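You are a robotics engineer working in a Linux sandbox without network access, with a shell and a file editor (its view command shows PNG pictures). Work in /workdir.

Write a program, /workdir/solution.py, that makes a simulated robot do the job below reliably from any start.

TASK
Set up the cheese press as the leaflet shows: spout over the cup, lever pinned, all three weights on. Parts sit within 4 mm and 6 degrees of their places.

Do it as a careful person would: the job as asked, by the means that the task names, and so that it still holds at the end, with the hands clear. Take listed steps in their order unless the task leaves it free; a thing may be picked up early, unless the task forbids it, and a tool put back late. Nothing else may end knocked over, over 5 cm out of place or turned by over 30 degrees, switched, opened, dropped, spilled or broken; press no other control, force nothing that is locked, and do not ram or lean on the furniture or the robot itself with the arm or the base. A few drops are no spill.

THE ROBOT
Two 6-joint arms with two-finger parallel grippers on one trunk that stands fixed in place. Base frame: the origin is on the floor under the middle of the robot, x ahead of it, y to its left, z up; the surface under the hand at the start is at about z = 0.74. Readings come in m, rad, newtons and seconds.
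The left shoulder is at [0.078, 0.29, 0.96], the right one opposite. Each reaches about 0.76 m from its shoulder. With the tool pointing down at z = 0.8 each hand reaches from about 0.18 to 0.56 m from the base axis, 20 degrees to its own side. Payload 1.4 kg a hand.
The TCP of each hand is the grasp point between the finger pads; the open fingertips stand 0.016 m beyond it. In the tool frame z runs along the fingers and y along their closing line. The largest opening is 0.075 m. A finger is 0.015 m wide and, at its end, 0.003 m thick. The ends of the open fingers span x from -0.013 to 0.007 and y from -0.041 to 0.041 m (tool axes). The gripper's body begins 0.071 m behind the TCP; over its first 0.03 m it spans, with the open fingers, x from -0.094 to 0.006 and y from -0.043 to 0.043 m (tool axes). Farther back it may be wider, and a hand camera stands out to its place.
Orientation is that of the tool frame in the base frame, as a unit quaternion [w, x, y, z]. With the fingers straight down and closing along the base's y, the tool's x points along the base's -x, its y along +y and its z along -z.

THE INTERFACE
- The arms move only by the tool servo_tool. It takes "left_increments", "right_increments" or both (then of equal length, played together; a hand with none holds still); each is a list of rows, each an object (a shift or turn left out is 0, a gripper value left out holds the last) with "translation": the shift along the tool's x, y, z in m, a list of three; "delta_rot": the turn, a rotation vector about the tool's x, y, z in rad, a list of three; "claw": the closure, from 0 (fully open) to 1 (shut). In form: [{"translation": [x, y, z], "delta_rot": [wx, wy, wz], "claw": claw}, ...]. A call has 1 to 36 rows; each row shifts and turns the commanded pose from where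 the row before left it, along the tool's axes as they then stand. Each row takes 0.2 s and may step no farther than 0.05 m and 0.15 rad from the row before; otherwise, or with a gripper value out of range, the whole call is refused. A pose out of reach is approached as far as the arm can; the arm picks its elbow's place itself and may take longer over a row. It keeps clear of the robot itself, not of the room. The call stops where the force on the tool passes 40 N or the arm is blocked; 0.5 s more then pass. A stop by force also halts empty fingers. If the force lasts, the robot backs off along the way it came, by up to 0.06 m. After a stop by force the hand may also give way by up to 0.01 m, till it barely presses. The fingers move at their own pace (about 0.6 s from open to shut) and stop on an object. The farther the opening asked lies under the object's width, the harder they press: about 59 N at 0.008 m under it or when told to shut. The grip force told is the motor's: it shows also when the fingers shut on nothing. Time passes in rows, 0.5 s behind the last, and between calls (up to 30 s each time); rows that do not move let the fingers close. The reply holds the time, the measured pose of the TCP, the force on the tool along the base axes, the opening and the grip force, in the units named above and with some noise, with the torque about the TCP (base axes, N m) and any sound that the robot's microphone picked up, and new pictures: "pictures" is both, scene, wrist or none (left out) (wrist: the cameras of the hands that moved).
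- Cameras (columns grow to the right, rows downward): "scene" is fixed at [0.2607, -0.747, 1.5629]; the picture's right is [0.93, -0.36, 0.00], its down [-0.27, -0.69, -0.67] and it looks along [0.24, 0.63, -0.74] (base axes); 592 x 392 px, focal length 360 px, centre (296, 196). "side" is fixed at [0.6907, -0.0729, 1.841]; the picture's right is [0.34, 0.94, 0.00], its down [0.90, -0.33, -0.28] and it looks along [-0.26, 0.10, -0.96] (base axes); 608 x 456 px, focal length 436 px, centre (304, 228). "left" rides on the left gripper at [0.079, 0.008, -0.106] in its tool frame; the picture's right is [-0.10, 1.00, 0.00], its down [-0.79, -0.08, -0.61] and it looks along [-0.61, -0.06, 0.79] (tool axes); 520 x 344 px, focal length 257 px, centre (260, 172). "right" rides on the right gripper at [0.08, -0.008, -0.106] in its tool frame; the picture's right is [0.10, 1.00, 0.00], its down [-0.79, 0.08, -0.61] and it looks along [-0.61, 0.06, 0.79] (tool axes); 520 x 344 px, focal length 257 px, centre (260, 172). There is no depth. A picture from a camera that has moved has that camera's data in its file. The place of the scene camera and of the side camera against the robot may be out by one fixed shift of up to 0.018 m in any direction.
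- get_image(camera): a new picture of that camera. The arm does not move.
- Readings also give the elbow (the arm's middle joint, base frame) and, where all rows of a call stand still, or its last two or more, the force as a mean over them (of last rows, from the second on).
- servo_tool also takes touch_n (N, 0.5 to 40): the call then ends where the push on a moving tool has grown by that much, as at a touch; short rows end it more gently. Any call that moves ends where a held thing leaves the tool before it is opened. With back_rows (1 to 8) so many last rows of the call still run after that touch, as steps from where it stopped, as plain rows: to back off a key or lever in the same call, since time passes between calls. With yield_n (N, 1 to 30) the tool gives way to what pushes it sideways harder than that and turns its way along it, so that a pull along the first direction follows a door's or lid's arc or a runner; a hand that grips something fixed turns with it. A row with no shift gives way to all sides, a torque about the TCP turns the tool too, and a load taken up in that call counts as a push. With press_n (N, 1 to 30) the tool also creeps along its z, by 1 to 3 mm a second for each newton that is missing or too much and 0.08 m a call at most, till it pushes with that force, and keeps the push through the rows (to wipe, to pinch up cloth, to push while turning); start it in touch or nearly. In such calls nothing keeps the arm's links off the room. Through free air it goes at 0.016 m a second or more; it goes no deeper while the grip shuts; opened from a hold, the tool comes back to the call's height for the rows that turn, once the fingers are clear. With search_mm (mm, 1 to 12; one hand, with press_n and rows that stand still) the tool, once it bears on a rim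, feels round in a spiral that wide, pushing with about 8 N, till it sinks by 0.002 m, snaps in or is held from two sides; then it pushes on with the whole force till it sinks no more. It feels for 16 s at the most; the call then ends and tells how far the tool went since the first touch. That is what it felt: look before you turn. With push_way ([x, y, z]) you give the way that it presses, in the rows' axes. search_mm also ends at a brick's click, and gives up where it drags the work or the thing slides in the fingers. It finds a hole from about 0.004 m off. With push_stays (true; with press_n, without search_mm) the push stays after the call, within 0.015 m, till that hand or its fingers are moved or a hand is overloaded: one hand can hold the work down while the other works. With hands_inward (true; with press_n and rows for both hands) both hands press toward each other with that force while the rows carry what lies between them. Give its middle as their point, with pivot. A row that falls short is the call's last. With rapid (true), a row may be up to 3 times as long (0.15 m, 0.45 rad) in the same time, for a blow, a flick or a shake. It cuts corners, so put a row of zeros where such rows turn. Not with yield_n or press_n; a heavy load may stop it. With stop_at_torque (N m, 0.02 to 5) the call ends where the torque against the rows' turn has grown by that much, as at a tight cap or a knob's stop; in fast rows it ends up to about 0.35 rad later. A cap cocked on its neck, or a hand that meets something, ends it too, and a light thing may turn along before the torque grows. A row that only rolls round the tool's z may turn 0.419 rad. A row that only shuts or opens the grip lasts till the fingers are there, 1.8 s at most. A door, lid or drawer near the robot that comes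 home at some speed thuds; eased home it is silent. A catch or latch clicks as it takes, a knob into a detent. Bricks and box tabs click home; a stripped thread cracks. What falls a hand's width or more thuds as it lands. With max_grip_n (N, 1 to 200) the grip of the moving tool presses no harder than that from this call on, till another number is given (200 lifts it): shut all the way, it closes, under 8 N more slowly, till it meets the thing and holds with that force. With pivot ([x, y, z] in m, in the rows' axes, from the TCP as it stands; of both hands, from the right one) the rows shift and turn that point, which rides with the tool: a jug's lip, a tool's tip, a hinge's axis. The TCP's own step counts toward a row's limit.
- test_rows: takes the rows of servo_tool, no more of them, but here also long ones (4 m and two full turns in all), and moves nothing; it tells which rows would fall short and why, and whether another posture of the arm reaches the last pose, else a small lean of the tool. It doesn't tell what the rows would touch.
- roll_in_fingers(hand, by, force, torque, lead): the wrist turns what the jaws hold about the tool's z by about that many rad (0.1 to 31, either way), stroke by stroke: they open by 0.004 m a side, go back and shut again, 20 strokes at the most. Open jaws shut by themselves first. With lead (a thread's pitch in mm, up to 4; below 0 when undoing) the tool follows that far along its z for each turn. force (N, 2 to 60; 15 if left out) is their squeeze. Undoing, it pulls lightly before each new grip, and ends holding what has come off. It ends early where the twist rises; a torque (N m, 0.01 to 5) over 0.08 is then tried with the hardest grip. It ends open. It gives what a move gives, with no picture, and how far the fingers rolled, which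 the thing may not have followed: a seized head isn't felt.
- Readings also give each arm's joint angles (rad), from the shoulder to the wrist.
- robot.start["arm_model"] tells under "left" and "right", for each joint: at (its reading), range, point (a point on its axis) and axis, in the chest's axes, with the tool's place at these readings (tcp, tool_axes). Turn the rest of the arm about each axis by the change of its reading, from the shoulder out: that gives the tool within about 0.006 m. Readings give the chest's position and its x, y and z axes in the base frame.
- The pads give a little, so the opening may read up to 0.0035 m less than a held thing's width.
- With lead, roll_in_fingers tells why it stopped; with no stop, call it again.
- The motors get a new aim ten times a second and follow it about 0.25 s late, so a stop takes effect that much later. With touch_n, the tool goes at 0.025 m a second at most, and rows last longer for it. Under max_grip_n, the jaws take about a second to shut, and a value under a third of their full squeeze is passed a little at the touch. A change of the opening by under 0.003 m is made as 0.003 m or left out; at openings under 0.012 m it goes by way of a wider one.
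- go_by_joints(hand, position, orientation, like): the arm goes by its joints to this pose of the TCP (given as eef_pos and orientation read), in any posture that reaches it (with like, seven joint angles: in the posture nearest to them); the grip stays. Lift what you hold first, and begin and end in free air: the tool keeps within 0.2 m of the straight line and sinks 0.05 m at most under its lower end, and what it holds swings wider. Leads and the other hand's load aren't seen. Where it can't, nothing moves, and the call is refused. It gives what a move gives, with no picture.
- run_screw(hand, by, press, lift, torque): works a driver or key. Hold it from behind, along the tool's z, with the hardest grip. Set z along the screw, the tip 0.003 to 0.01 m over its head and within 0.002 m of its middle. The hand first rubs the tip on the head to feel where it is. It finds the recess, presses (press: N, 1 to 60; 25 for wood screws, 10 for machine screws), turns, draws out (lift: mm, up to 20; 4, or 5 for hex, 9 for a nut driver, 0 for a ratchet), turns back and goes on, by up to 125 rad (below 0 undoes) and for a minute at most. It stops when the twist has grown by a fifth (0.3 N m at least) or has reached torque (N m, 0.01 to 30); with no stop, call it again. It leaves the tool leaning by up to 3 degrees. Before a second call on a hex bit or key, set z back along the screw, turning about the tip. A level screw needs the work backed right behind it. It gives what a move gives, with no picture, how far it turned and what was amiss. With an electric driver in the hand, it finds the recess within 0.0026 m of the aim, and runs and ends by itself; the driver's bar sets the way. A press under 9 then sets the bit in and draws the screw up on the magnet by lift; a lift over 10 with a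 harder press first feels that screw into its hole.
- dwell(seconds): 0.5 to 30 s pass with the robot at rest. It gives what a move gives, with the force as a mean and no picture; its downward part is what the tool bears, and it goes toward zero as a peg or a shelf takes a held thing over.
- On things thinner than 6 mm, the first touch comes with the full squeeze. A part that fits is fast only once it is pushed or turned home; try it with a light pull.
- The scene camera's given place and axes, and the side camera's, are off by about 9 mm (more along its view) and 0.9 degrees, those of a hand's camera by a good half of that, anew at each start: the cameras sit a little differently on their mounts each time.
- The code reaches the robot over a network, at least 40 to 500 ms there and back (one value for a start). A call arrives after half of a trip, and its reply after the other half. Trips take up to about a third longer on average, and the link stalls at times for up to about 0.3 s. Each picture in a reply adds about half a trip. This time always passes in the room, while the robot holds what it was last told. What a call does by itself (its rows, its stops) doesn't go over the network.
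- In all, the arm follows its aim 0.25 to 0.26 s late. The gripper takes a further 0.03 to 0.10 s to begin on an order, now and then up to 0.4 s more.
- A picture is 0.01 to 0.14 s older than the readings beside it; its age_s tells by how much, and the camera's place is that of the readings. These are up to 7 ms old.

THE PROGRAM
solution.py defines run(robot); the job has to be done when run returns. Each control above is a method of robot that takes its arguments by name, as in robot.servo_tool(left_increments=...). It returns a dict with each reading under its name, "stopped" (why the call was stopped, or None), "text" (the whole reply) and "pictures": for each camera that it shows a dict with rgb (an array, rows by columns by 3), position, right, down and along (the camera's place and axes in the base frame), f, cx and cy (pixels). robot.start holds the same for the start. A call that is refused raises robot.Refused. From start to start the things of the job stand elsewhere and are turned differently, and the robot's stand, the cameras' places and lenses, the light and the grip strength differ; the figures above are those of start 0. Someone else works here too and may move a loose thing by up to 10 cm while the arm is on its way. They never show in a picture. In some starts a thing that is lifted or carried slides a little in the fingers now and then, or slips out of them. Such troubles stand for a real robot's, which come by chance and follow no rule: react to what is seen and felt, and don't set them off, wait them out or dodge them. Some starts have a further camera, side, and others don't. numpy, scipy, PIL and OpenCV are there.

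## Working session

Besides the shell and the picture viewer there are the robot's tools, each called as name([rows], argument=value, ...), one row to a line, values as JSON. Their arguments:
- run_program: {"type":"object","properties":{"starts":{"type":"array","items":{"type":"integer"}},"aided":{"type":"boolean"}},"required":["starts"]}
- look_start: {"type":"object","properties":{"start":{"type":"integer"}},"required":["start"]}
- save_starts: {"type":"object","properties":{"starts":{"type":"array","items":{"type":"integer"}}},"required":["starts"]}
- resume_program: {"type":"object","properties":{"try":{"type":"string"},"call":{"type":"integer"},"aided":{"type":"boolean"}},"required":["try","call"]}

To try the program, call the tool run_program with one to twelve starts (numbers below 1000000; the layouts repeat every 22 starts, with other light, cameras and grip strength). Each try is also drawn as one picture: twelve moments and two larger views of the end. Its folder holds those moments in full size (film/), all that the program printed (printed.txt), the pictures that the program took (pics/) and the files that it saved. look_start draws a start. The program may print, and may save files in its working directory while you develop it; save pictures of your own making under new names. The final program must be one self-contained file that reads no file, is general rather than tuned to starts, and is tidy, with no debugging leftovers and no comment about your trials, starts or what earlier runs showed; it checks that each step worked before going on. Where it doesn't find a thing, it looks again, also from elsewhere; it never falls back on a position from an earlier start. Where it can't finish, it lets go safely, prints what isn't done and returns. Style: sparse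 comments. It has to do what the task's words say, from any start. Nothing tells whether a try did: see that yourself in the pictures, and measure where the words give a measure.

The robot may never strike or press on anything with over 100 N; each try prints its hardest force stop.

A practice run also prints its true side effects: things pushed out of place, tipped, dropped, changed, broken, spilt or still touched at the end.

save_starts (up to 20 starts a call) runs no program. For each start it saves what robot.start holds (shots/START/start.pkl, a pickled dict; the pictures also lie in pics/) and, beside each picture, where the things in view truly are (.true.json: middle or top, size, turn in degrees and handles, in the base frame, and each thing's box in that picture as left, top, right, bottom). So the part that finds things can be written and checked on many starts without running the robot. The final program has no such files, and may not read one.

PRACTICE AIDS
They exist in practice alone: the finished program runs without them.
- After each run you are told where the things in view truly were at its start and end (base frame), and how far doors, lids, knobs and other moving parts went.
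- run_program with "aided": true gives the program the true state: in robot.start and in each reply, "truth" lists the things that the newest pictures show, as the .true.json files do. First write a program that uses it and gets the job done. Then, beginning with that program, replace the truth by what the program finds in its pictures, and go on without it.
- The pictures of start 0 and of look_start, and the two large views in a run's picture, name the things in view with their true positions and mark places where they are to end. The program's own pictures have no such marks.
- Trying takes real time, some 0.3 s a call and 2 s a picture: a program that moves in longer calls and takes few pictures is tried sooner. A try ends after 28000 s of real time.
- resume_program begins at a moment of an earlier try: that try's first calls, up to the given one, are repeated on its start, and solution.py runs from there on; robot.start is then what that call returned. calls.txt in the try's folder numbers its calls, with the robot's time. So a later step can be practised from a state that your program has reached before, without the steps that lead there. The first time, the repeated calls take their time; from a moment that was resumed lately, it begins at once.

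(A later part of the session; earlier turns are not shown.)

run_program(starts=[239,240,241,242,243,244,245,246,247,248])

```text
start 239: the program ran to its end; ended at 1172 s after 479 calls; force stops 0; side effects: none; picture: runs/035_start239/film.png
truly, at the start (base frame, m): cheese press base middle [0.444, -0.04, 0.844], turned -90.0 degrees; whey cup middle [0.274, 0.053, 0.757], turned -58.0 degrees; drip pan middle [0.334, 0.294, 0.75], turned 171.0 degrees; curd mold middle [0.526, 0.334, 0.77], turned 116.0 degrees; follower middle [0.244, -0.105, 0.757], turned -151.0 degrees; guide post middle [0.529, -0.219, 0.831], turned -45.0 degrees; cross bar middle [0.371, -0.397, 0.749], turned -89.0 degrees; plunger middle [0.583, -0.368, 0.78], turned -39.0 degrees; press lever middle [0.426, -0.362, 0.75], turned -90.0 degrees; pivot pin middle [0.426, 0.152, 0.749], turned 95.0 degrees; weight spindle middle [0.642, -0.529, 0.78], turned 103.0 degrees; iron weight middle [0.284, -0.244, 0.748], turned -97.0 degrees; iron weight middle [0.338, -0.58, 0.748], turned 120.0 degrees; iron weight middle [0.28, -0.355, 0.748], turned 92.0 degrees
truly, at the end (base frame, m): cheese press base middle [0.416, 0.01, 0.844], turned -100.0 degrees; whey cup middle [0.335, 0.023, 0.763], turned -147.0 degrees; drip pan middle [0.427, 0.008, 0.798], turned -99.0 degrees; curd mold middle [0.446, 0.004, 0.822], turned 101.0 degrees; follower middle [0.447, 0.004, 0.847], turned 146.0 degrees; guide post middle [0.432, -0.084, 0.857], turned 80.0 degrees; cross bar middle [0.447, 0.004, 0.889], turned 80.0 degrees; plunger middle [0.448, 0.005, 0.904], turned 80.0 degrees; press lever middle [0.438, -0.051, 0.925], turned -100.0 degrees; pivot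 pin middle [0.426, 0.153, 0.749], turned 94.0 degrees; weight spindle middle [0.642, -0.529, 0.78], turned 103.0 degrees; iron weight middle [0.284, -0.244, 0.748], turned -97.0 degrees; iron weight middle [0.338, -0.58, 0.748], turned 120.0 degrees; iron weight middle [0.28, -0.355, 0.748], turned 92.0 degrees
Stopped: pin: no way to grip it
Not done: pin, spindle, weight 1, weight 2, weight 3

start 240: the program ran to its end; ended at 944 s after 519 calls; force stops 0; side effects: none; picture: runs/035_start240/film.png
truly, at the start (base frame, m): cheese press base middle [0.587, 0.154, 0.844], turned -98.0 degrees; whey cup middle [0.373, 0.277, 0.757], turned -88.0 degrees; drip pan middle [0.399, 0.432, 0.75], turned 145.0 degrees; curd mold middle [0.571, 0.476, 0.77], turned 110.0 degrees; follower middle [0.341, -0.029, 0.757], turned 60.0 degrees; guide post middle [0.733, -0.233, 0.831], turned 46.0 degrees; cross bar middle [0.467, -0.241, 0.749], turned -93.0 degrees; plunger middle [0.666, -0.086, 0.78], turned 74.0 degrees; press lever middle [0.533, -0.244, 0.75], turned -89.0 degrees; pivot pin middle [0.37, 0.154, 0.749], turned -41.0 degrees; weight spindle middle [0.597, -0.408, 0.78], turned -152.0 degrees; iron weight middle [0.466, -0.054, 0.748], turned 164.0 degrees; iron weight middle [0.371, -0.429, 0.748], turned -94.0 degrees; iron weight middle [0.382, -0.219, 0.748], turned 53.0 degrees
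truly, at the end (base frame, m): cheese press base middle [0.587, 0.154, 0.844], turned -99.0 degrees; whey cup middle [0.506, 0.166, 0.763], turned -83.0 degrees; drip pan middle [0.596, 0.153, 0.798], turned -98.0 degrees; curd mold middle [0.617, 0.15, 0.822], turned 66.0 degrees; follower middle [0.617, 0.151, 0.847], turned 101.0 degrees; guide post middle [0.604, 0.06, 0.857], turned 82.0 degrees; cross bar middle [0.618, 0.149, 0.889], turned -99.0 degrees; plunger middle [0.617, 0.149, 0.903], turned 81.0 degrees; press lever middle [0.61, 0.095, 0.925], turned -98.0 degrees; pivot pin middle [0.622, 0.239, 0.928], turned -99.0 degrees; weight spindle middle [0.589, -0.049, 0.954], turned -114.0 degrees; iron weight middle [0.589, -0.049, 0.942], turned 150.0 degrees; iron weight middle [0.588, -0.05, 0.973], turned -94.0 degrees; iron weight middle [0.588, -0.05, 0.958], turned 96.0 degrees
The press is set up.

start 241: the program ran to its end; ended at 949 s after 531 calls; force stops 0; side effects: none; picture: runs/035_start241/film.png
truly, at the start (base frame, m): cheese press base middle [0.509, 0.016, 0.844], turned -92.0 degrees; whey cup middle [0.32, 0.136, 0.757], turned -129.0 degrees; drip pan middle [0.335, 0.344, 0.75], turned 52.0 degrees; curd mold middle [0.641, 0.301, 0.77], turned 155.0 degrees; follower middle [0.297, -0.06, 0.757], turned 4.0 degrees; guide post middle [0.594, -0.196, 0.831], turned 111.0 degrees; cross bar middle [0.357, -0.319, 0.749], turned -88.0 degrees; plunger middle [0.574, -0.396, 0.78], turned -175.0 degrees; press lever middle [0.437, -0.378, 0.75], turned -86.0 degrees; pivot pin middle [0.377, -0.161, 0.749], turned -106.0 degrees; weight spindle middle [0.358, -0.488, 0.78], turned 79.0 degrees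; iron weight middle [0.277, -0.225, 0.748], turned -15.0 degrees; iron weight middle [0.26, -0.367, 0.748], turned 173.0 degrees; iron weight middle [0.243, -0.514, 0.748], turned -91.0 degrees
truly, at the end (base frame, m): cheese press base middle [0.509, 0.016, 0.844], turned -92.0 degrees; whey cup middle [0.427, 0.016, 0.763], turned -93.0 degrees; drip pan middle [0.521, 0.016, 0.798], turned -91.0 degrees; curd mold middle [0.541, 0.015, 0.822], turned 123.0 degrees; follower middle [0.542, 0.014, 0.847], turned 24.0 degrees; guide post middle [0.539, -0.076, 0.857], turned 89.0 degrees; cross bar middle [0.541, 0.014, 0.889], turned 88.0 degrees; plunger middle [0.541, 0.014, 0.903], turned -92.0 degrees; press lever middle [0.54, -0.041, 0.925], turned -91.0 degrees; pivot pin middle [0.535, 0.105, 0.928], turned -92.0 degrees; weight spindle middle [0.537, -0.186, 0.954], turned 87.0 degrees; iron weight middle [0.538, -0.187, 0.973], turned -104.0 degrees; iron weight middle [0.537, -0.185, 0.942], turned -54.0 degrees; iron weight middle [0.537, -0.186, 0.958], turned -77.0 degrees
The press is set up.

start 242: the program ran to its end; ended at 793 s after 478 calls; force stops 0; side effects: none; picture: runs/035_start242/film.png
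truly, at the start (base frame, m): cheese press base middle [0.456, 0.08, 0.844], turned -93.0 degrees; whey cup middle [0.269, 0.141, 0.757], turned 34.0 degrees; drip pan middle [0.362, 0.351, 0.75], turned -96.0 degrees; curd mold middle [0.565, 0.394, 0.77], turned -19.0 degrees; follower middle [0.263, -0.025, 0.757], turned -35.0 degrees; guide post middle [0.659, -0.431, 0.831], turned -35.0 degrees; cross bar middle [0.355, -0.249, 0.749], turned -84.0 degrees; plunger middle [0.581, -0.417, 0.78], turned 13.0 degrees; press lever middle [0.431, -0.242, 0.75], turned -86.0 degrees; pivot pin middle [0.259, 0.057, 0.749], turned -86.0 degrees; weight spindle middle [0.568, -0.108, 0.78], turned 150.0 degrees; iron weight middle [0.252, -0.152, 0.748], turned -16.0 degrees; iron weight middle [0.267, -0.25, 0.748], turned -92.0 degrees; iron weight middle [0.281, -0.43, 0.748], turned -65.0 degrees
truly, at the end (base frame, m): cheese press base middle [0.456, 0.08, 0.844], turned -93.0 degrees; whey cup middle [0.375, 0.082, 0.763], turned 91.0 degrees; drip pan middle [0.467, 0.078, 0.798], turned -93.0 degrees; curd mold middle [0.486, 0.078, 0.822], turned -55.0 degrees; follower middle [0.487, 0.079, 0.847], turned 2.0 degrees; guide post middle [0.483, -0.012, 0.857], turned 87.0 degrees; cross bar middle [0.488, 0.078, 0.889], turned -93.0 degrees; plunger middle [0.488, 0.078, 0.903], turned 87.0 degrees; press lever middle [0.485, 0.024, 0.925], turned -93.0 degrees; pivot pin middle [0.484, 0.169, 0.928], turned -93.0 degrees; weight spindle middle [0.478, -0.122, 0.954], turned 105.0 degrees; iron weight middle [0.478, -0.12, 0.942], turned -84.0 degrees; iron weight middle [0.479, -0.121, 0.958], turned -162.0 degrees; iron weight middle [0.479,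 -0.121, 0.973], turned -54.0 degrees
The press is set up.

start 243: the program ran to its end; ended at 941 s after 514 calls; force stops 0; side effects: none; picture: runs/035_start243/film.png
truly, at the start (base frame, m): cheese press base middle [0.533, 0.123, 0.844], turned -86.0 degrees; whey cup middle [0.333, 0.263, 0.757], turned -60.0 degrees; drip pan middle [0.362, 0.412, 0.75], turned 162.0 degrees; curd mold middle [0.515, 0.338, 0.77], turned 10.0 degrees; follower middle [0.319, 0.055, 0.757], turned 102.0 degrees; guide post middle [0.662, -0.091, 0.831], turned -5.0 degrees; cross bar middle [0.413, -0.184, 0.749], turned -90.0 degrees; plunger middle [0.308, -0.302, 0.78], turned -169.0 degrees; press lever middle [0.491, -0.217, 0.75], turned -86.0 degrees; pivot pin middle [0.531, 0.437, 0.749], turned -59.0 degrees; weight spindle middle [0.392, -0.374, 0.78], turned 156.0 degrees; iron weight middle [0.313, -0.216, 0.748], turned 26.0 degrees; iron weight middle [0.68, -0.241, 0.748], turned 10.0 degrees; iron weight middle [0.305, -0.417, 0.748], turned 84.0 degrees
truly, at the end (base frame, m): cheese press base middle [0.533, 0.123, 0.844], turned -86.0 degrees; whey cup middle [0.451, 0.117, 0.763], turned -50.0 degrees; drip pan middle [0.543, 0.123, 0.798], turned -86.0 degrees; curd mold middle [0.564, 0.125, 0.822], turned -16.0 degrees; follower middle [0.565, 0.125, 0.847], turned 114.0 degrees; guide post middle [0.571, 0.035, 0.857], turned 94.0 degrees; cross bar middle [0.564, 0.126, 0.889], turned -86.0 degrees; plunger middle [0.564, 0.126, 0.903], turned -86.0 degrees; press lever middle [0.568, 0.071, 0.925], turned -86.0 degrees; pivot pin middle [0.549, 0.215, 0.928], turned -86.0 degrees; weight spindle middle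 [0.58, -0.075, 0.954], turned 143.0 degrees; iron weight middle [0.579, -0.075, 0.942], turned -11.0 degrees; iron weight middle [0.581, -0.075, 0.958], turned -22.0 degrees; iron weight middle [0.58, -0.075, 0.973], turned 57.0 degrees
The press is set up.

start 244: the program ran to its end; ended at 1011 s after 497 calls; force stops 0; side effects: none; picture: runs/035_start244/film.png
truly, at the start (base frame, m): cheese press base middle [0.574, 0.016, 0.844], turned -91.0 degrees; whey cup middle [0.708, 0.315, 0.757], turned 113.0 degrees; drip pan middle [0.413, 0.308, 0.75], turned -80.0 degrees; curd mold middle [0.568, 0.238, 0.77], turned 179.0 degrees; follower middle [0.382, -0.109, 0.757], turned 16.0 degrees; guide post middle [0.626, -0.17, 0.831], turned -78.0 degrees; cross bar middle [0.467, -0.324, 0.749], turned 99.0 degrees; plunger middle [0.743, -0.345, 0.78], turned 108.0 degrees; press lever middle [0.558, -0.309, 0.75], turned -88.0 degrees; pivot pin middle [0.373, 0.146, 0.749], turned -159.0 degrees; weight spindle middle [0.618, -0.247, 0.79], turned -13.0 degrees; iron weight middle [0.365, -0.274, 0.748], turned -40.0 degrees; iron weight middle [0.497, -0.54, 0.748], turned 95.0 degrees; iron weight middle [0.375, -0.536, 0.748], turned 99.0 degrees
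truly, at the end (base frame, m): cheese press base middle [0.574, 0.016, 0.844], turned -91.0 degrees; whey cup middle [0.494, 0.017, 0.763], turned 102.0 degrees; drip pan middle [0.586, 0.018, 0.798], turned -90.0 degrees; curd mold middle [0.607, 0.018, 0.822], turned -154.0 degrees; follower middle [0.608, 0.018, 0.847], turned 48.0 degrees; guide post middle [0.605, -0.075, 0.857], turned -90.0 degrees; cross bar middle [0.605, 0.016, 0.889], turned -91.0 degrees; plunger middle [0.605, 0.016, 0.903], turned 89.0 degrees; press lever middle [0.605, -0.038, 0.925], turned -90.0 degrees; pivot pin middle [0.598, 0.106, 0.928], turned -90.0 degrees; weight spindle middle [0.605, -0.184, 0.954], turned -32.0 degrees; iron weight middle [0.605, -0.184, 0.958], turned 32.0 degrees; iron weight middle [0.606, -0.183, 0.943], turned 146.0 degrees; iron weight middle [0.606, -0.184, 0.974], turned 167.0 degrees
The press is set up.

start 245: the program ran to its end; ended at 827 s after 482 calls; force stops 0; side effects: none; picture: runs/035_start245/film.png
truly, at the start (base frame, m): cheese press base middle [0.494, 0.16, 0.844], turned -90.0 degrees; whey cup middle [0.305, 0.264, 0.757], turned -96.0 degrees; drip pan middle [0.42, 0.449, 0.75], turned 159.0 degrees; curd mold middle [0.593, 0.442, 0.77], turned -89.0 degrees; follower middle [0.305, 0.013, 0.757], turned 44.0 degrees; guide post middle [0.656, 0.059, 0.831], turned -109.0 degrees; cross bar middle [0.41, -0.253, 0.749], turned 104.0 degrees; plunger middle [0.59, -0.032, 0.78], turned -86.0 degrees; press lever middle [0.49, -0.182, 0.75], turned -90.0 degrees; pivot pin middle [0.397, 0.225, 0.749], turned -107.0 degrees; weight spindle middle [0.688, -0.246, 0.78], turned -78.0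 degrees; iron weight middle [0.307, 0.182, 0.748], turned 96.0 degrees; iron weight middle [0.29, -0.349, 0.748], turned 84.0 degrees; iron weight middle [0.558, -0.364, 0.748], turned 70.0 degrees
truly, at the end (base frame, m): cheese press base middle [0.494, 0.16, 0.844], turned -90.0 degrees; whey cup middle [0.412, 0.162, 0.763], turned -154.0 degrees; drip pan middle [0.503, 0.161, 0.798], turned -91.0 degrees; curd mold middle [0.523, 0.161, 0.822], turned -135.0 degrees; follower middle [0.525, 0.161, 0.847], turned 102.0 degrees; guide post middle [0.525, 0.07, 0.857], turned -90.0 degrees; cross bar middle [0.526, 0.16, 0.889], turned 90.0 degrees; plunger middle [0.525, 0.16, 0.903], turned -90.0 degrees; press lever middle [0.526, 0.105, 0.925], turned -90.0 degrees; pivot pin middle [0.514, 0.25, 0.928], turned -90.0 degrees; weight spindle middle [0.527, -0.04, 0.954], turned -74.0 degrees; iron weight middle [0.527, -0.04, 0.942], turned 74.0 degrees; iron weight middle [0.528, -0.04, 0.958], turned -166.0 degrees; iron weight middle [0.527, -0.041, 0.973], turned 75.0 degrees
The press is set up.

start 246: the program ran to its end; ended at 1078 s after 530 calls; force stops 0; side effects: none; picture: runs/035_start246/film.png
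truly, at the start (base frame, m): cheese press base middle [0.494, 0.06, 0.844], turned -90.0 degrees; whey cup middle [0.317, 0.127, 0.757], turned 168.0 degrees; drip pan middle [0.32, 0.298, 0.75], turned 2.0 degrees; curd mold middle [0.463, 0.286, 0.77], turned 108.0 degrees; follower middle [0.335, -0.007, 0.757], turned -105.0 degrees; guide post middle [0.682, 0.037, 0.831], turned -74.0 degrees; cross bar middle [0.434, -0.289, 0.749], turned 89.0 degrees; plunger middle [0.633, -0.421, 0.78], turned -51.0 degrees; press lever middle [0.52, -0.277, 0.75], turned -90.0 degrees; pivot pin middle [0.45, 0.448, 0.749], turned 54.0 degrees; weight spindle middle [0.681, -0.331, 0.754], turned -84.0 degrees; iron weight middle [0.327, -0.165, 0.748], turned -131.0 degrees; iron weight middle [0.343, -0.272, 0.748], turned 136.0 degrees; iron weight middle [0.329, -0.489, 0.748], turned 66.0 degrees
truly, at the end (base frame, m): cheese press base middle [0.494, 0.06, 0.844], turned -90.0 degrees; whey cup middle [0.412, 0.062, 0.763], turned 106.0 degrees; drip pan middle [0.505, 0.062, 0.798], turned -90.0 degrees; curd mold middle [0.525, 0.06, 0.822], turned 94.0 degrees; follower middle [0.526, 0.06, 0.847], turned -91.0 degrees; guide post middle [0.525, -0.03, 0.857], turned -90.0 degrees; cross bar middle [0.525, 0.06, 0.889], turned -90.0 degrees; plunger middle [0.525, 0.06, 0.903], turned -90.0 degrees; press lever middle [0.526, 0.006, 0.925], turned -90.0 degrees; pivot pin middle [0.516, 0.151, 0.928], turned -90.0 degrees; weight spindle middle [0.527, -0.139, 0.954], turned -90.0 degrees; iron weight middle [0.527, -0.138, 0.942], turned -168.0 degrees; iron weight middle [0.528, -0.139, 0.958], turned 97.0 degrees; iron weight middle [0.527, -0.139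, 0.973], turned 161.0 degrees
The press is set up.

start 247: the program ran to its end; ended at 983 s after 494 calls; force stops 0; side effects: none; picture: runs/035_start247/film.png
truly, at the start (base frame, m): cheese press base middle [0.46, -0.02, 0.844], turned -93.0 degrees; whey cup middle [0.289, 0.08, 0.757], turned -78.0 degrees; drip pan middle [0.35, 0.277, 0.75], turned -154.0 degrees; curd mold middle [0.577, 0.266, 0.77], turned -70.0 degrees; follower middle [0.274, -0.135, 0.757], turned 103.0 degrees; guide post middle [0.519, -0.533, 0.831], turned -108.0 degrees; cross bar middle [0.377, -0.379, 0.749], turned -96.0 degrees; plunger middle [0.614, 0.034, 0.78], turned 167.0 degrees; press lever middle [0.453, -0.362, 0.75], turned -85.0 degrees; pivot pin middle [0.221, 0.094, 0.749], turned 2.0 degrees; weight spindle middle [0.601, -0.228, 0.78], turned 77.0 degrees; iron weight middle [0.261, -0.305, 0.748], turned -103.0 degrees; iron weight middle [0.303, -0.557, 0.748], turned 45.0 degrees; iron weight middle [0.28, -0.419, 0.748], turned 113.0 degrees
truly, at the end (base frame, m): cheese press base middle [0.46, -0.02, 0.844], turned -93.0 degrees; whey cup middle [0.379, -0.017, 0.763], turned -27.0 degrees; drip pan middle [0.472, -0.019, 0.798], turned -93.0 degrees; curd mold middle [0.491, -0.019, 0.822], turned -104.0 degrees; follower middle [0.49, -0.02, 0.847], turned 136.0 degrees; guide post middle [0.487, -0.112, 0.857], turned -93.0 degrees; cross bar middle [0.492, -0.022, 0.889], turned 87.0 degrees; plunger middle [0.492, -0.022, 0.903], turned -93.0 degrees; press lever middle [0.489, -0.077, 0.925], turned -93.0 degrees; pivot pin middle [0.487, 0.068, 0.928], turned -92.0 degrees; weight spindle middle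 [0.483, -0.223, 0.954], turned 66.0 degrees; iron weight middle [0.483, -0.223, 0.942], turned 26.0 degrees; iron weight middle [0.484, -0.224, 0.958], turned 65.0 degrees; iron weight middle [0.483, -0.223, 0.973], turned -152.0 degrees
The press is set up.

start 248: the program ran to its end; ended at 961 s after 548 calls; force stops 0; side effects: none; picture: runs/035_start248/film.png
truly, at the start (base frame, m): cheese press base middle [0.542, 0.053, 0.844], turned -89.0 degrees; whey cup middle [0.373, 0.258, 0.757], turned 64.0 degrees; drip pan middle [0.484, 0.474, 0.75], turned 96.0 degrees; curd mold middle [0.663, 0.382, 0.77], turned 55.0 degrees; follower middle [0.356, -0.038, 0.757], turned -24.0 degrees; guide post middle [0.71, 0.014, 0.831], turned 11.0 degrees; cross bar middle [0.477, -0.297, 0.749], turned -90.0 degrees; plunger middle [0.619, -0.376, 0.78], turned -120.0 degrees; press lever middle [0.567, -0.353, 0.75], turned -92.0 degrees; pivot pin middle [0.344, 0.109, 0.749], turned 102.0 degrees; weight spindle middle [0.666, -0.451, 0.78], turned -160.0 degrees; iron weight middle [0.536, -0.129, 0.748], turned 178.0 degrees; iron weight middle [0.381, -0.142, 0.748], turned 52.0 degrees; iron weight middle [0.39, -0.457, 0.748], turned 47.0 degrees
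truly, at the end (base frame, m): cheese press base middle [0.542, 0.053, 0.844], turned -89.0 degrees; whey cup middle [0.462, 0.054, 0.763], turned 30.0 degrees; drip pan middle [0.556, 0.054, 0.798], turned -89.0 degrees; curd mold middle [0.575, 0.054, 0.822], turned 19.0 degrees; follower middle [0.575, 0.054, 0.847], turned -3.0 degrees; guide post middle [0.575, -0.037, 0.857], turned 91.0 degrees; cross bar middle [0.574, 0.054, 0.889], turned 91.0 degrees; plunger middle [0.573, 0.054, 0.903], turned -89.0 degrees; press lever middle [0.575, -0.002, 0.925], turned -89.0 degrees; pivot pin middle [0.563, 0.143, 0.928], turned -89.0 degrees; weight spindle middle [0.578, -0.148, 0.954], turned -119.0 degrees; iron weight middle [0.578, -0.148, 0.942], turned -180.0 degrees; iron weight middle [0.577, -0.148, 0.973], turned 69.0 degrees; iron weight middle [0.578, -0.147, 0.958], turned 63.0 degrees
The press is set up.
```

View /workdir/runs/035_start239/film.png

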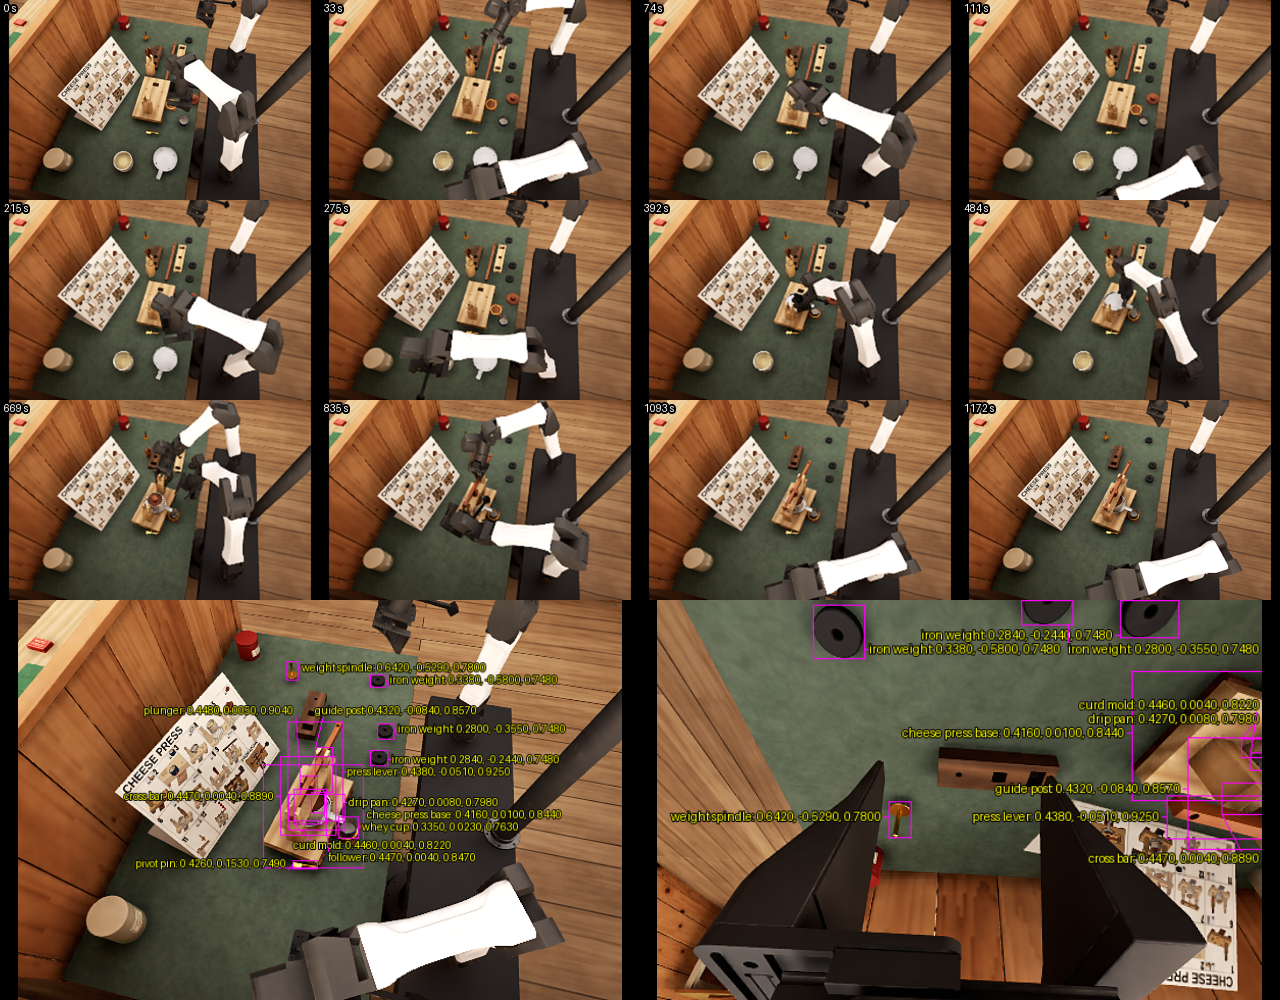

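```bash
cd /workdir; cat src/h_plan.py
```

```text
# ------------------------------------------------------------ planning grips

X, Y, Z = np.eye(3)
STANDOFF, LIFT = 0.055, 0.045 * UP
DEEP, MIDDLE, TIP, EDGE = (-2, 0, 0), (-1, 0, 6), (1.5, 0, 9.5), (-3, 0, 11)

# point between the pads, closing line, width, spots on the pad that may meet the point, cost
PINCHES = {
    'cup': [((0, 0, 23), X, 52.7, [DEEP, MIDDLE], 0), ((0, 0, 10), X, 51.2, [MIDDLE], 2)],
    'pan': [((*(59.15 * way[:2]), 12.5), way, 3.5, [(-4, 0, 8), TIP], 0)
            for way in rot(2, np.arange(24) * 15 * DEG)[:, :3, 0]] + [((0, -80, 6.5), X, 20, [TIP], 3)],
    'mold': [((42.8, 0, z), X, 5, [(-4, 0, 8), TIP], cost) for z, cost in ((47, 0), (50, 0.2))]
    + [((40, 0, 29.4), Z, 58.8, [DEEP], 3)],
    'follower': [((0, 0, 23), X, 31.8, [MIDDLE, TIP], 0), ((30, 0, 5.9), Z, 11.8, [MIDDLE], 3)],
    'post': [((0, 0, z), way, width, [DEEP], cost) for z, cost in ((55, 0.2), (78, 0), (100, 0.1))
             for way, width in ((X, 34), (Y, 46))] + [
        ((0, 0, z), way, width, [DEEP], cost) for z, cost in ((134, 0.6), (165, 1.5)) for way, width in ((X, 22), (Y, 34))],
    'bar': [((x, 0, 11), Y, 52, [MIDDLE, TIP], x / 90) for x in (0, 25, 55)]
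    + [((45, y, 9), Z, 18, [MIDDLE], 0) for y in (-13, 13)] + [((110, 0, 11), X, 16.2, [TIP], 2)],
    'plunger': [((0, 0, z), way, width, [DEEP], cost) for z, cost in ((56, 0), (62, 0.1), (68, 0.4))
                for way, width in ((X, 22), (Y, 34))]
    + [((0, 0, 25), way, 20, [DEEP, MIDDLE], 1) for way in (X, Y)],
    'lever': [((x, 0, z), Y, 14, spots, abs(x) / 90 + cost) for x in (-90, -45, 0, 45, 90)
              for z, spots, cost in ((11, [MIDDLE, TIP], 0), (15, [TIP], 0.8))]
    + [((x, 0, 10), Z, 20, [MIDDLE, TIP], abs(x) / 200) for x in (-101, -11, 85)],
    'pin': [((0, -23, 0), X, 20, [MIDDLE, TIP], 0), ((0, -23, 1.5), X, 20, [TIP], 0.2), ((0, 12, 0), X, 7.8, [TIP], 2.5)],
    'spindle': [((0, 0, z), X, 8.6, [DEEP, MIDDLE, TIP], cost) for z, cost in ((38, 0.1), (50, 0), (68, 0.5))]
    + [((0, 0, 8), X, 7.6, [MIDDLE, TIP], 2), ((0, 0, 20.5), X, 40, [MIDDLE], 2.5), ((17, 0, 20.5), Z, 3, [TIP], 4)],
    'weight': [((0, 0, z), X, 52, [MIDDLE, TIP], cost) for z, cost in ((8, 0), (10.5, 0.2), (12.5, 1.2))]
    + [((17, 0, 7.5), Z, 15, [MIDDLE], 1)],
}
Grips = namedtuple('Grips', 'poses widths costs')
SKEWABLE = {'post': 2, 'plunger': 2, 'lever': 0}  # the axis about which closing fingers may turn it square
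Berth = namedtuple('Berth', 'cost grip width opening way held')
Move = namedtuple('Move', 'cost arm first kind at berth second', defaults=(None,))


def some(rows, index):
    return type(rows)(*(column[index] for column in rows))


def grips_for(thing):
    return pinches(thing, thing.awkward)


@functools.lru_cache(None)
def pinches(thing, finely):
    """Poses of the tool, in a thing's frame, in which the fingers fit round it."""
    rows, angles = [], np.arange(0, 360, 5 if finely else 15) * DEG
    for point, way, width, spots, cost in PINCHES[thing.kind]:
        across = unit(np.cross(way, Z)) if abs(way[2]) < 0.5 else X
        at = pose(np.array(point) * MM, np.c_[across, way, np.cross(across, way)])
        for (rank, spot), flip, angle in itertools.product(enumerate(spots + [EDGE] * finely), (0, math.pi), angles):
            tool = at @ rot(1, angle) @ rot(2, flip) @ inv(shift(*spot))
            rows.append((tool, width * MM, cost + 0.15 * rank + 2 * (spot is EDGE)))
    grips = Grips(*map(np.array, zip(*rows)))
    shut, parted = (gaps_to(thing.shape, EYE, hand_beads(grips.poses, grips.widths + more), HAND[:, 3])
                    for more in (0, 14 * MM))
    grips = grips._replace(costs=grips.costs + np.maximum(-shut / MM - 0.5, 0) * 0.3)
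    grips = some(grips, (shut > -2.5 * MM) & (parted > MM))
    twins = cdist((thing.turns[len(thing.turns) // 2] @ grips.poses).reshape(-1, 16), grips.poses.reshape(-1, 16))
    return some(grips, ~np.tril(twins < 1e-6, -1).any(1))


def strain(arm, Q):
    """A cost for postures near a joint's limit or full stretch, and for those in which the readings are far out."""
    room, cost = slack(Q), np.full(Q.shape[:-1], np.inf)
    ok = room > 0.05
    q = Q[ok]
    true, read = arm.frames(q)[6], chain(arm.side, q)[6]
    elbow = np.minimum(q[:, 2], joints_for(arm.side, true)[:, 2] + 0.18)
    excess = [1 - room[ok] / 0.35, (0.75 - elbow) / 0.18, (norm((true - read)[:, :3, 3], axis=1) - arm.leeway) / 0.008]
    cost[ok] = 2 * (np.maximum(excess, 0) ** 2).sum(0) + 0.03 * ((q[:, 4] - HALF) ** 2 + q[:, 5] ** 2)
    return cost


def crowding(gaps, least=2.5 * MM):
    cost = 2 * np.maximum(1 - gaps / (13 * MM), 0) ** 2 + 2 * np.maximum(least - gaps, 0) / MM
    return np.where(gaps > least - 3 * MM, cost, np.inf)


def berths(arm, thing, T, grips, carry, askew=False, room=None):
    """For each grip, the best way to take or leave a thing at the pose T, from which it moves by carry."""
    room, count = room or Room(arm, [thing], arm.world.other(arm).home), len(grips.costs)
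    angles = np.array((0, -14, 14, -27, 27) if askew and thing.kind in SKEWABLE else (0,)) * DEG
    centre = pose(thing.shape.middle)
    skews = centre @ rot(SKEWABLE.get(thing.kind, 2), np.repeat(angles, len(thing.turns))) @ inv(centre)
    held = np.tile(thing.turns, (len(angles), 1, 1))[:, None] @ grips.poses
    G, extra = skews[:, None] @ held, 9 * np.repeat(angles, len(thing.turns)) ** 2 + 0.5 * (turn_of(skews) > 0.1)
    Q = arm.solve(pose(np.outer((0, 0.3, 0.65, 1), carry))[:, None, None] @ T @ G)
    toil = strain(arm, Q).max(0) + extra[:, None]
    cost, ok = toil.copy(), np.isfinite(toil)
    cost[ok] += crowding(room.clearance(Q[0][ok], np.broadcast_to(grips.widths, ok.shape)[ok] + 12 * MM))
    turn = np.argsort(cost, axis=0)[:3 if count > 5 else 8]
    turn, index = (a[np.isfinite(cost[turn, np.arange(count)])] for a in np.broadcast_arrays(turn, np.arange(count)))
    best = Berth(np.full(count, np.inf), grips.poses.copy(), grips.widths, np.zeros(count), np.zeros((count, 3)),
                 grips.poses.copy())
    if not len(index):
        return best
    G, held, Q, widths = G[turn, index], held[turn, index], Q[:, turn, index], grips.widths[index]
    cost = toil[turn, index] + 0.5 * crowding(room.clearance(Q, widths).min(0))
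    for way, more in itertools.product((-G[:, :3, 2], np.tile(T[2, :3], (len(G), 1))), (32 * MM, 15 * MM)):
        path, opening = pose(np.multiply.outer((0, 0.22, 0.5, 1), way) * STANDOFF) @ G, np.minimum(widths + more, WIDEST)
        own = gaps_to(thing.shape, EYE, hand_beads(path, opening), HAND[:, 3]).min(0)
        Q = arm.solve(T @ path)
        Q[:, (own < -2 * MM) | np.isinf(cost)] = np.nan
        total = (cost + 0.4 * crowding(own, MM) + crowding(room.clearance(Q, opening).min(0))
                 + 0.5 * strain(arm, Q).max(0) + 0.2 * (more < 0.02))
        for i in np.flatnonzero(np.isfinite(total)):
            if total[i] < best.cost[index[i]]:
                for column, values in zip(best, (total, G, widths, opening, way, held)):
                    column[index[i]] = values[i]
    return best


def cheapest(grips, costs, most):
    """The best grips, each with its whole cost, and their numbers."""
    index = np.argsort(grips.costs + costs)[:most]
    index = index[np.isfinite(costs[index])]
    return some(grips._replace(costs=grips.costs + costs), index), index


def relays(thing, givers, takers, up=None):
    """Ways to put a thing down on the table, so that it can be taken again in a better grip; up is in its own axes."""
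    rests, world, turns = resting_poses(thing.shape), thing.world, thing.turns
    rests = rests[apply(rests, thing.shape.probes)[..., 2].max(1) < 0.2]
    rest = rests[np.argmax(rests[:, 2, :3] @ (up if up is not None else X if thing.kind == 'spindle' else Z))]
    ahead, wide, pitch, margin = (0.64, 0.52, 10, 0.012) if thing.awkward else (0.56, 0.44, 20, 0.02)
    x, y, yaw = grid(np.arange(0.26, ahead, 0.04), np.arange(-wide, wide + 0.01, 0.04),
                     np.arange(0, 360, pitch if len(turns) < 24 or abs(rest[2, 2]) < 0.9 else 360) * DEG).T
    spots = pose(np.c_[x, y, 0 * x + TABLE]) @ rot(2, yaw) @ rest
    spots[:, :2, 3] -= apply(spots, thing.shape.centre[None])[:, 0, :2] - np.c_[x, y]
    P = apply(spots, thing.shape.skin[:40])
    gaps = clearances(thing, P)
    across, behind = apply(inv(world.base.pose), spots[:, :3, 3]).T[:2]
    off_the_press = (behind < -0.1) | (np.abs(across - 0.05) > 0.26)
    index = np.flatnonzero((gaps > margin) & (world.top.beyond(P).max(1) < -0.02) & off_the_press)
    index = world.random.permutation(index)[:500]
    spots, total, sides = spots[index], 0.5 * np.maximum(1 - gaps[index] / FAR, 0), []
    for farther in () if takers else (0.05, 0.1, 0.15):
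        total += 1 - clearances(thing, P[index] + farther * X) / FAR
    parties = [(givers, shift(z=3)), (takers, EYE)][:1 + bool(takers)]
    for options, above_rest in parties:
        sides.append([])
        for arm, grips in options.items():
            hand = hand_beads(above_rest @ rest @ turns[:, None] @ grips.poses, grips.widths)
            above = (hand[..., 2] - HAND[:, 3]).min(-1) > 0
            index = np.flatnonzero(above.any(0))[:10]
            if len(index):
                turn, k = np.nonzero(above[:, index])
                cost = strain(arm, arm.solve(spots[:, None] @ turns[turn] @ grips.poses[index[k]])) + grips.costs[index[k]]
                sides[-1].append((arm, index, cost.min(1)))
        total = total + np.min([cost for _, _, cost in sides[-1]] + [np.full(len(spots), np.inf)], axis=0)
    for _ in range(7):
        if not np.isfinite(total).any():
            return
        i, found = total.argmin(), []
        total += 1.0 * (norm(spots[:, :3, 3] - spots[i, :3, 3], axis=1) < 0.07)
        for (options, above_rest), side in zip(parties, sides):
            arm, index, _ = min(side, key=lambda option: option[2][i])
            grips = some(options[arm], index)
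            fits = berths(arm, thing, above_rest @ spots[i], grips, 0.04 * UP)
            k = np.argmin(grips.costs + fits.cost)
            found.append((grips.costs[k] + fits.cost[k], arm, index[k], some(fits, k)))
        yield Move(sum(option[0] for option in found), found[0][1], found[0][2], 'relay', spots[i], found[0][3])


def handovers(thing, giver, gives, takes):
    """Ways to pass a thing to the other hand; the berths are those of the giver and of the taker."""
    world, turns = thing.world, thing.turns[::1 + len(thing.turns) // 12]
    taker, random, few = world.other(giver), world.random, np.r_[0:2 * len(FINGER_BEADS):2, -len(HAND_BEADS):0]
    G = (turns[:, None] @ takes.poses).reshape(-1, 4, 4)
    widths, costs = np.tile(takes.widths, len(turns)), np.tile(takes.costs, len(turns))
    opening, steps = np.minimum(widths + 30 * MM, WIDEST), pose(np.outer((0, -0.5, -1), Z) * STANDOFF)[:, None]
    given = np.minimum(gives.widths + 24 * MM, WIDEST)
    path = hand_beads(G @ steps, opening)
    costs = costs + crowding(gaps_to(thing.shape, EYE, path, HAND[:, 3]).min(0), MM) / 3
    hands = [hand_beads(T @ steps[:, 0], width)[:, few].reshape(-1, 3) for T, width in zip(gives.poses, given)]
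    gaps = np.array([gaps_between(path[:, :, few], HAND[few, 3], hand, np.tile(HAND[few, 3], 3)).min(0) for hand in hands])
    pairs = crowding(gaps / 1.7 - 6 * MM) + gives.costs[:, None] + costs
    i, j = np.unravel_index(np.argsort(pairs, axis=None)[:60], pairs.shape)
    n = 2500
    tools = pose(random.uniform((0.3, -0.15, 0.86), (0.55, 0.15, 1.1), (n, 3))) @ heading(
        *random.uniform((-40, 10, -115), (90, 105, 115), (n, 3)).T * np.c_[[taker.side, 1, 1]])
    tools = tools[slack(taker.solve(tools)) > 0.25][:900]
    at = tools[:, None] @ inv(G[j])
    total = pairs[i, j] + strain(taker, taker.solve(tools))[:, None] + strain(giver, giver.solve(at @ gives.poses[i]))
    total += (1 - at[..., 2, 2]) * (1 if thing.kind == 'mold' else 0.15)
    total += (4 * (tools[:, 2, 3] - 0.95) + (world.top.beyond(tools[:, :3, 3]) > -0.08))[:, None]
    rooms = [Room(arm, [thing], world.other(arm).home) for arm in (giver, taker)]
    for a, b in zip(*np.unravel_index(np.argsort(total + 0.3 * random.random(total.shape), axis=None)[:60], total.shape)):
        T, first, second = at[a, b], gives.poses[i[b]], G[j[b]]
        Q = [arm.solve(T @ grip @ steps[:, 0]) for arm, grip in ((giver, first), (taker, second))]
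        if np.isinf(total[a, b]) or slack(np.array(Q)).min() <= 0.05:
            continue
        P = body_beads(giver.frames(Q[0]), given[i[b]]), body_beads(taker.frames(Q[1]), opening[j[b]])
        gaps = [room.clearance(q, WIDEST).min() for room, q in zip(rooms, Q)]
        gaps += [rooms[0].gaps(apply(T, thing.shape.probes), 0)]
        gaps += [gaps_to(thing.shape, T, p[:, :LINKS], RADII[:LINKS]).min() for p in P]
        gaps += [gaps_between(p[:, :LINKS], GIRTH[:LINKS], o[0], GIRTH).min() + 0.012 for p, o in (P, P[::-1])]
        yield Move(total[a, b] + crowding(min(gaps) / 2.7, 6 * MM), giver, i[b], 'handover', T,
                   Berth(0, first, gives.widths[i[b]], given[i[b]], -first[:3, 2], first),
                   Berth(0, second, widths[j[b]], opening[j[b]], -second[:3, 2], second))


def pickups(arm, thing, lift, room=None):
    """The grips in which an arm has a thing or can take it, and their berths."""
    if thing.holder:
        own = Grips(inv(thing.local)[None], np.array([arm.width]), np.zeros(1))
        return own, Berth(np.zeros(1), own.poses, own.widths, own.widths, Z[None], own.poses)
    return grips_for(thing), berths(arm, thing, thing.pose, grips_for(thing), lift, True, room)


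def effort(thing, without=(), imagined=()):
    """What it would cost to pick a thing up without some things in its way, and with some other shapes."""
    costs = []
    for arm in thing.world.arms:
        room = Room(arm, [thing, *without], thing.world.other(arm).home)
        room.shapes += imagined
        grips, first = pickups(arm, thing, LIFT, room)
        costs.append((grips.costs + first.cost).min())
    return min(costs)


def strokes_for(thing):
    """Straight pushes that bring a thing on toward a handy place, the best first."""
    shifts = grid(np.arange(-30, 31), np.arange(-30, 31), (0,)) / 100
    at = thing.middle + shifts
    gaps = clearances(thing, apply(thing.pose, thing.shape.probes[::3]) + shifts[:, None])
    gaps = np.minimum(gaps, -0.05 - thing.world.top.beyond(at)).reshape(61, 61)
    crowd = np.clip(1 - gaps / 0.025, 0, 5) ** 2
    far = np.min([norm((at - arm.foot[:3, 3])[:, :2], axis=1) for arm in thing.world.arms], 0).clip(0.55)
    rest, toll = (far + np.maximum(0.32 - at[:, 0], 0)).reshape(61, 61) + 0.1 * crowd, 0.001 + 0.004 * crowd
    for n in range(80):
        rest = np.minimum(rest, cv2.erode(rest, cv2.getStructuringElement(n % 2, (3, 3))) + toll)
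    angles, lengths = grid(np.arange(0, 360, 5) * DEG, (0.04, 0.08, 0.13, 0.19)).T
    strokes = rot(2, angles)[:, :3, 0] * lengths[:, None]
    i, j, _ = np.round(30 + 100 * np.multiply.outer(np.linspace(0.1, 1, 12), strokes)).astype(int).transpose(2, 0, 1)
    gain = rest[30, 30] - rest[i[-1], j[-1]] - 70 * lengths * toll[i, j].mean(0)
    gain[gaps[i, j].min(0) < min(0.004, gaps[30, 30] - 2 * MM)] = 0
    return strokes[np.argsort(-gain)[:(gain > 0).sum()]]


def sweep(thing, lever):
    """A pose of the lever, and a stroke with which its end pushes a thing near its foot; None if there is none."""
    P, centre = apply(thing.pose, thing.shape.probes), apply(thing.pose, thing.shape.centre)
    tall, probes, grips, options = P[:, 2].max() > TABLE + 0.04, lever.shape.probes, grips_for(lever), []
    flank = grid((-90, 90), (8, 18, 28) + (40, 55) * (not tall), (0,))
    butt = grid((-22, 0, 22) + (158, 180, 202) * (not tall), (48, 60, 72), (-90, 90))
    yaw, slope, roll = np.r_[flank, butt].T * DEG
    attitudes = rot(2, yaw) @ rot(1, slope) @ rot(0, roll) @ shift(z=-10)
    for stroke in strokes_for(thing)[:30:2]:
        way = unit(stroke)
        for T in np.r_[attitudes, attitudes @ END_FOR_END]:
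            T = rot(2, math.atan2(way[1], way[0])) @ T
            L = apply(T, probes)
            floor = L[:, 2].min()
            T = pose(np.r_[(centre - L[L[:, 2] < floor + 9 * MM].mean(0))[:2], TABLE + MM - floor]) @ T
            backs = pose(-np.outer(np.arange(0.01, 0.12, 0.003), way)) @ T
            T = backs[np.argmax(gaps_to(thing.shape, thing.pose, apply(backs, probes), 0) > 0.01)]
            path = apply(pose(np.outer(np.linspace(0, 1, 8), stroke + 0.01 * way)) @ T, probes)
            if min(gaps_to(t.shape, t.pose, path, 0).min() for t in thing.world.known() if t not in (thing, lever)) > 8 * MM:
                toil = min((berths(arm, lever, T, grips, stroke).cost + grips.costs).min() for arm in thing.world.arms)
                if lever.holder:
                    toil = min(toil + 5, berths(lever.holder, lever, T, pickups(lever.holder, lever, LIFT)[0], stroke).cost[0])
                options += [(toil - 20 * norm(stroke), T, stroke)] * int(np.isfinite(toil))
        if len(options) > 12 or any(option[0] < 0 for option in options):
            break
    return min(options, key=lambda option: option[0])[1:] if options else None


def plan(thing, goal, carry, lift, fitters, dislike, askew):
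    """The best next move toward the goal, or None; its field 'first' is the berth at which to take the thing.

    Without fitters, the thing is only to be laid aside."""
    holder, moves, givers, firsts = thing.holder, [], {}, {}
    finals = {arm: berths(arm, thing, goal, grips_for(thing), carry, askew) for arm in fitters}
    for arm in [holder] if holder else thing.world.arms:
        own, first = pickups(arm, thing, lift)
        first.cost[:] += dislike(thing.pose @ first.grip)
        givers[arm], numbers = cheapest(own, first.cost, 24)
        firsts[arm] = some(first, numbers)
        if arm in fitters:
            final = berths(arm, thing, goal, own, carry, askew) if holder else finals[arm]
            cost = own.costs + first.cost + final.cost
            k = cost.argmin()
            moves.append(Move(cost[k], arm, some(first, k), 'fit', goal, some(final, k)))
    if all(move.cost > (6 if holder else 3.5) for move in moves):
        takers = {arm: cheapest(grips_for(thing), finals[arm].cost, 30)[0] for arm in fitters}
        more = [move._replace(cost=move.cost + 2) for move in relays(thing, givers, takers)]
        for arm in givers:
            takes = takers.get(thing.world.other(arm))
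            if takes and len(takes.costs) and len(givers[arm].costs):
                more += [move._replace(cost=move.cost + 3.5) for move in handovers(thing, arm, givers[arm], takes)]
        if thing.awkward and not any(np.isfinite(move.cost) for move in moves + more):
            more = list(relays(thing, givers, {}, thing.pose[2, :3]))
        moves += [move._replace(first=some(firsts[move.arm], move.first)) for move in more]
    return min((move for move in moves if np.isfinite(move.cost)), key=lambda move: move.cost, default=None)
```

```bash
cd /workdir && cmp solution.py dev/final_035.txt && echo same && wc -l src/*.py solution.py && ls runs | tail -15 && cat runs/035_start239/printed.txt && cat runs/035_start239/calls.txt | head -40
```

```text
same
   173 src/a_geometry.py
   250 src/b_shapes.py
   253 src/c_world.py
    41 src/d_body.py
   375 src/e_vision.py
   259 src/f_search.py
   175 src/g_room.py
   300 src/h_plan.py
   298 src/i_pilot.py
   688 src/j_job.py
  2812 solution.py
  5624 total
030_start233
031_start233
032_start233
033_start233
034_start233
035_start239
035_start240
035_start241
035_start242
035_start243
035_start244
035_start245
035_start246
035_start247
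035_start248
Stopped: pin: no way to grip it
Not done: pin, spindle, weight 1, weight 2, weight 3
1 4.7 s servo_tool
2 9.7 s servo_tool
3 10.0 s get_image
4 16.8 s servo_tool
5 17.1 s get_image
6 25.8 s servo_tool
7 26.1 s get_image
8 32.9 s servo_tool
9 33.2 s get_image
10 39.2 s servo_tool
11 39.5 s get_image
12 42.8 s servo_tool
13 43.0 s get_image
14 47.8 s servo_tool
15 48.1 s get_image
16 51.4 s servo_tool
17 51.7 s get_image
18 56.8 s servo_tool
19 57.0 s get_image
20 62.5 s servo_tool
21 62.8 s get_image
22 65.3 s servo_tool
23 69.4 s servo_tool
24 69.7 s get_image
25 74.4 s servo_tool
26 74.7 s get_image
27 78.4 s servo_tool
28 78.7 s get_image
29 83.3 s servo_tool
30 83.6 s get_image
31 87.2 s servo_tool
32 87.6 s get_image
33 93.7 s servo_tool
34 94.0 s get_image
35 97.1 s servo_tool
36 97.4 s get_image
37 100.8 s servo_tool
38 101.1 s get_image
39 104.5 s servo_tool
40 104.8 s get_image
```

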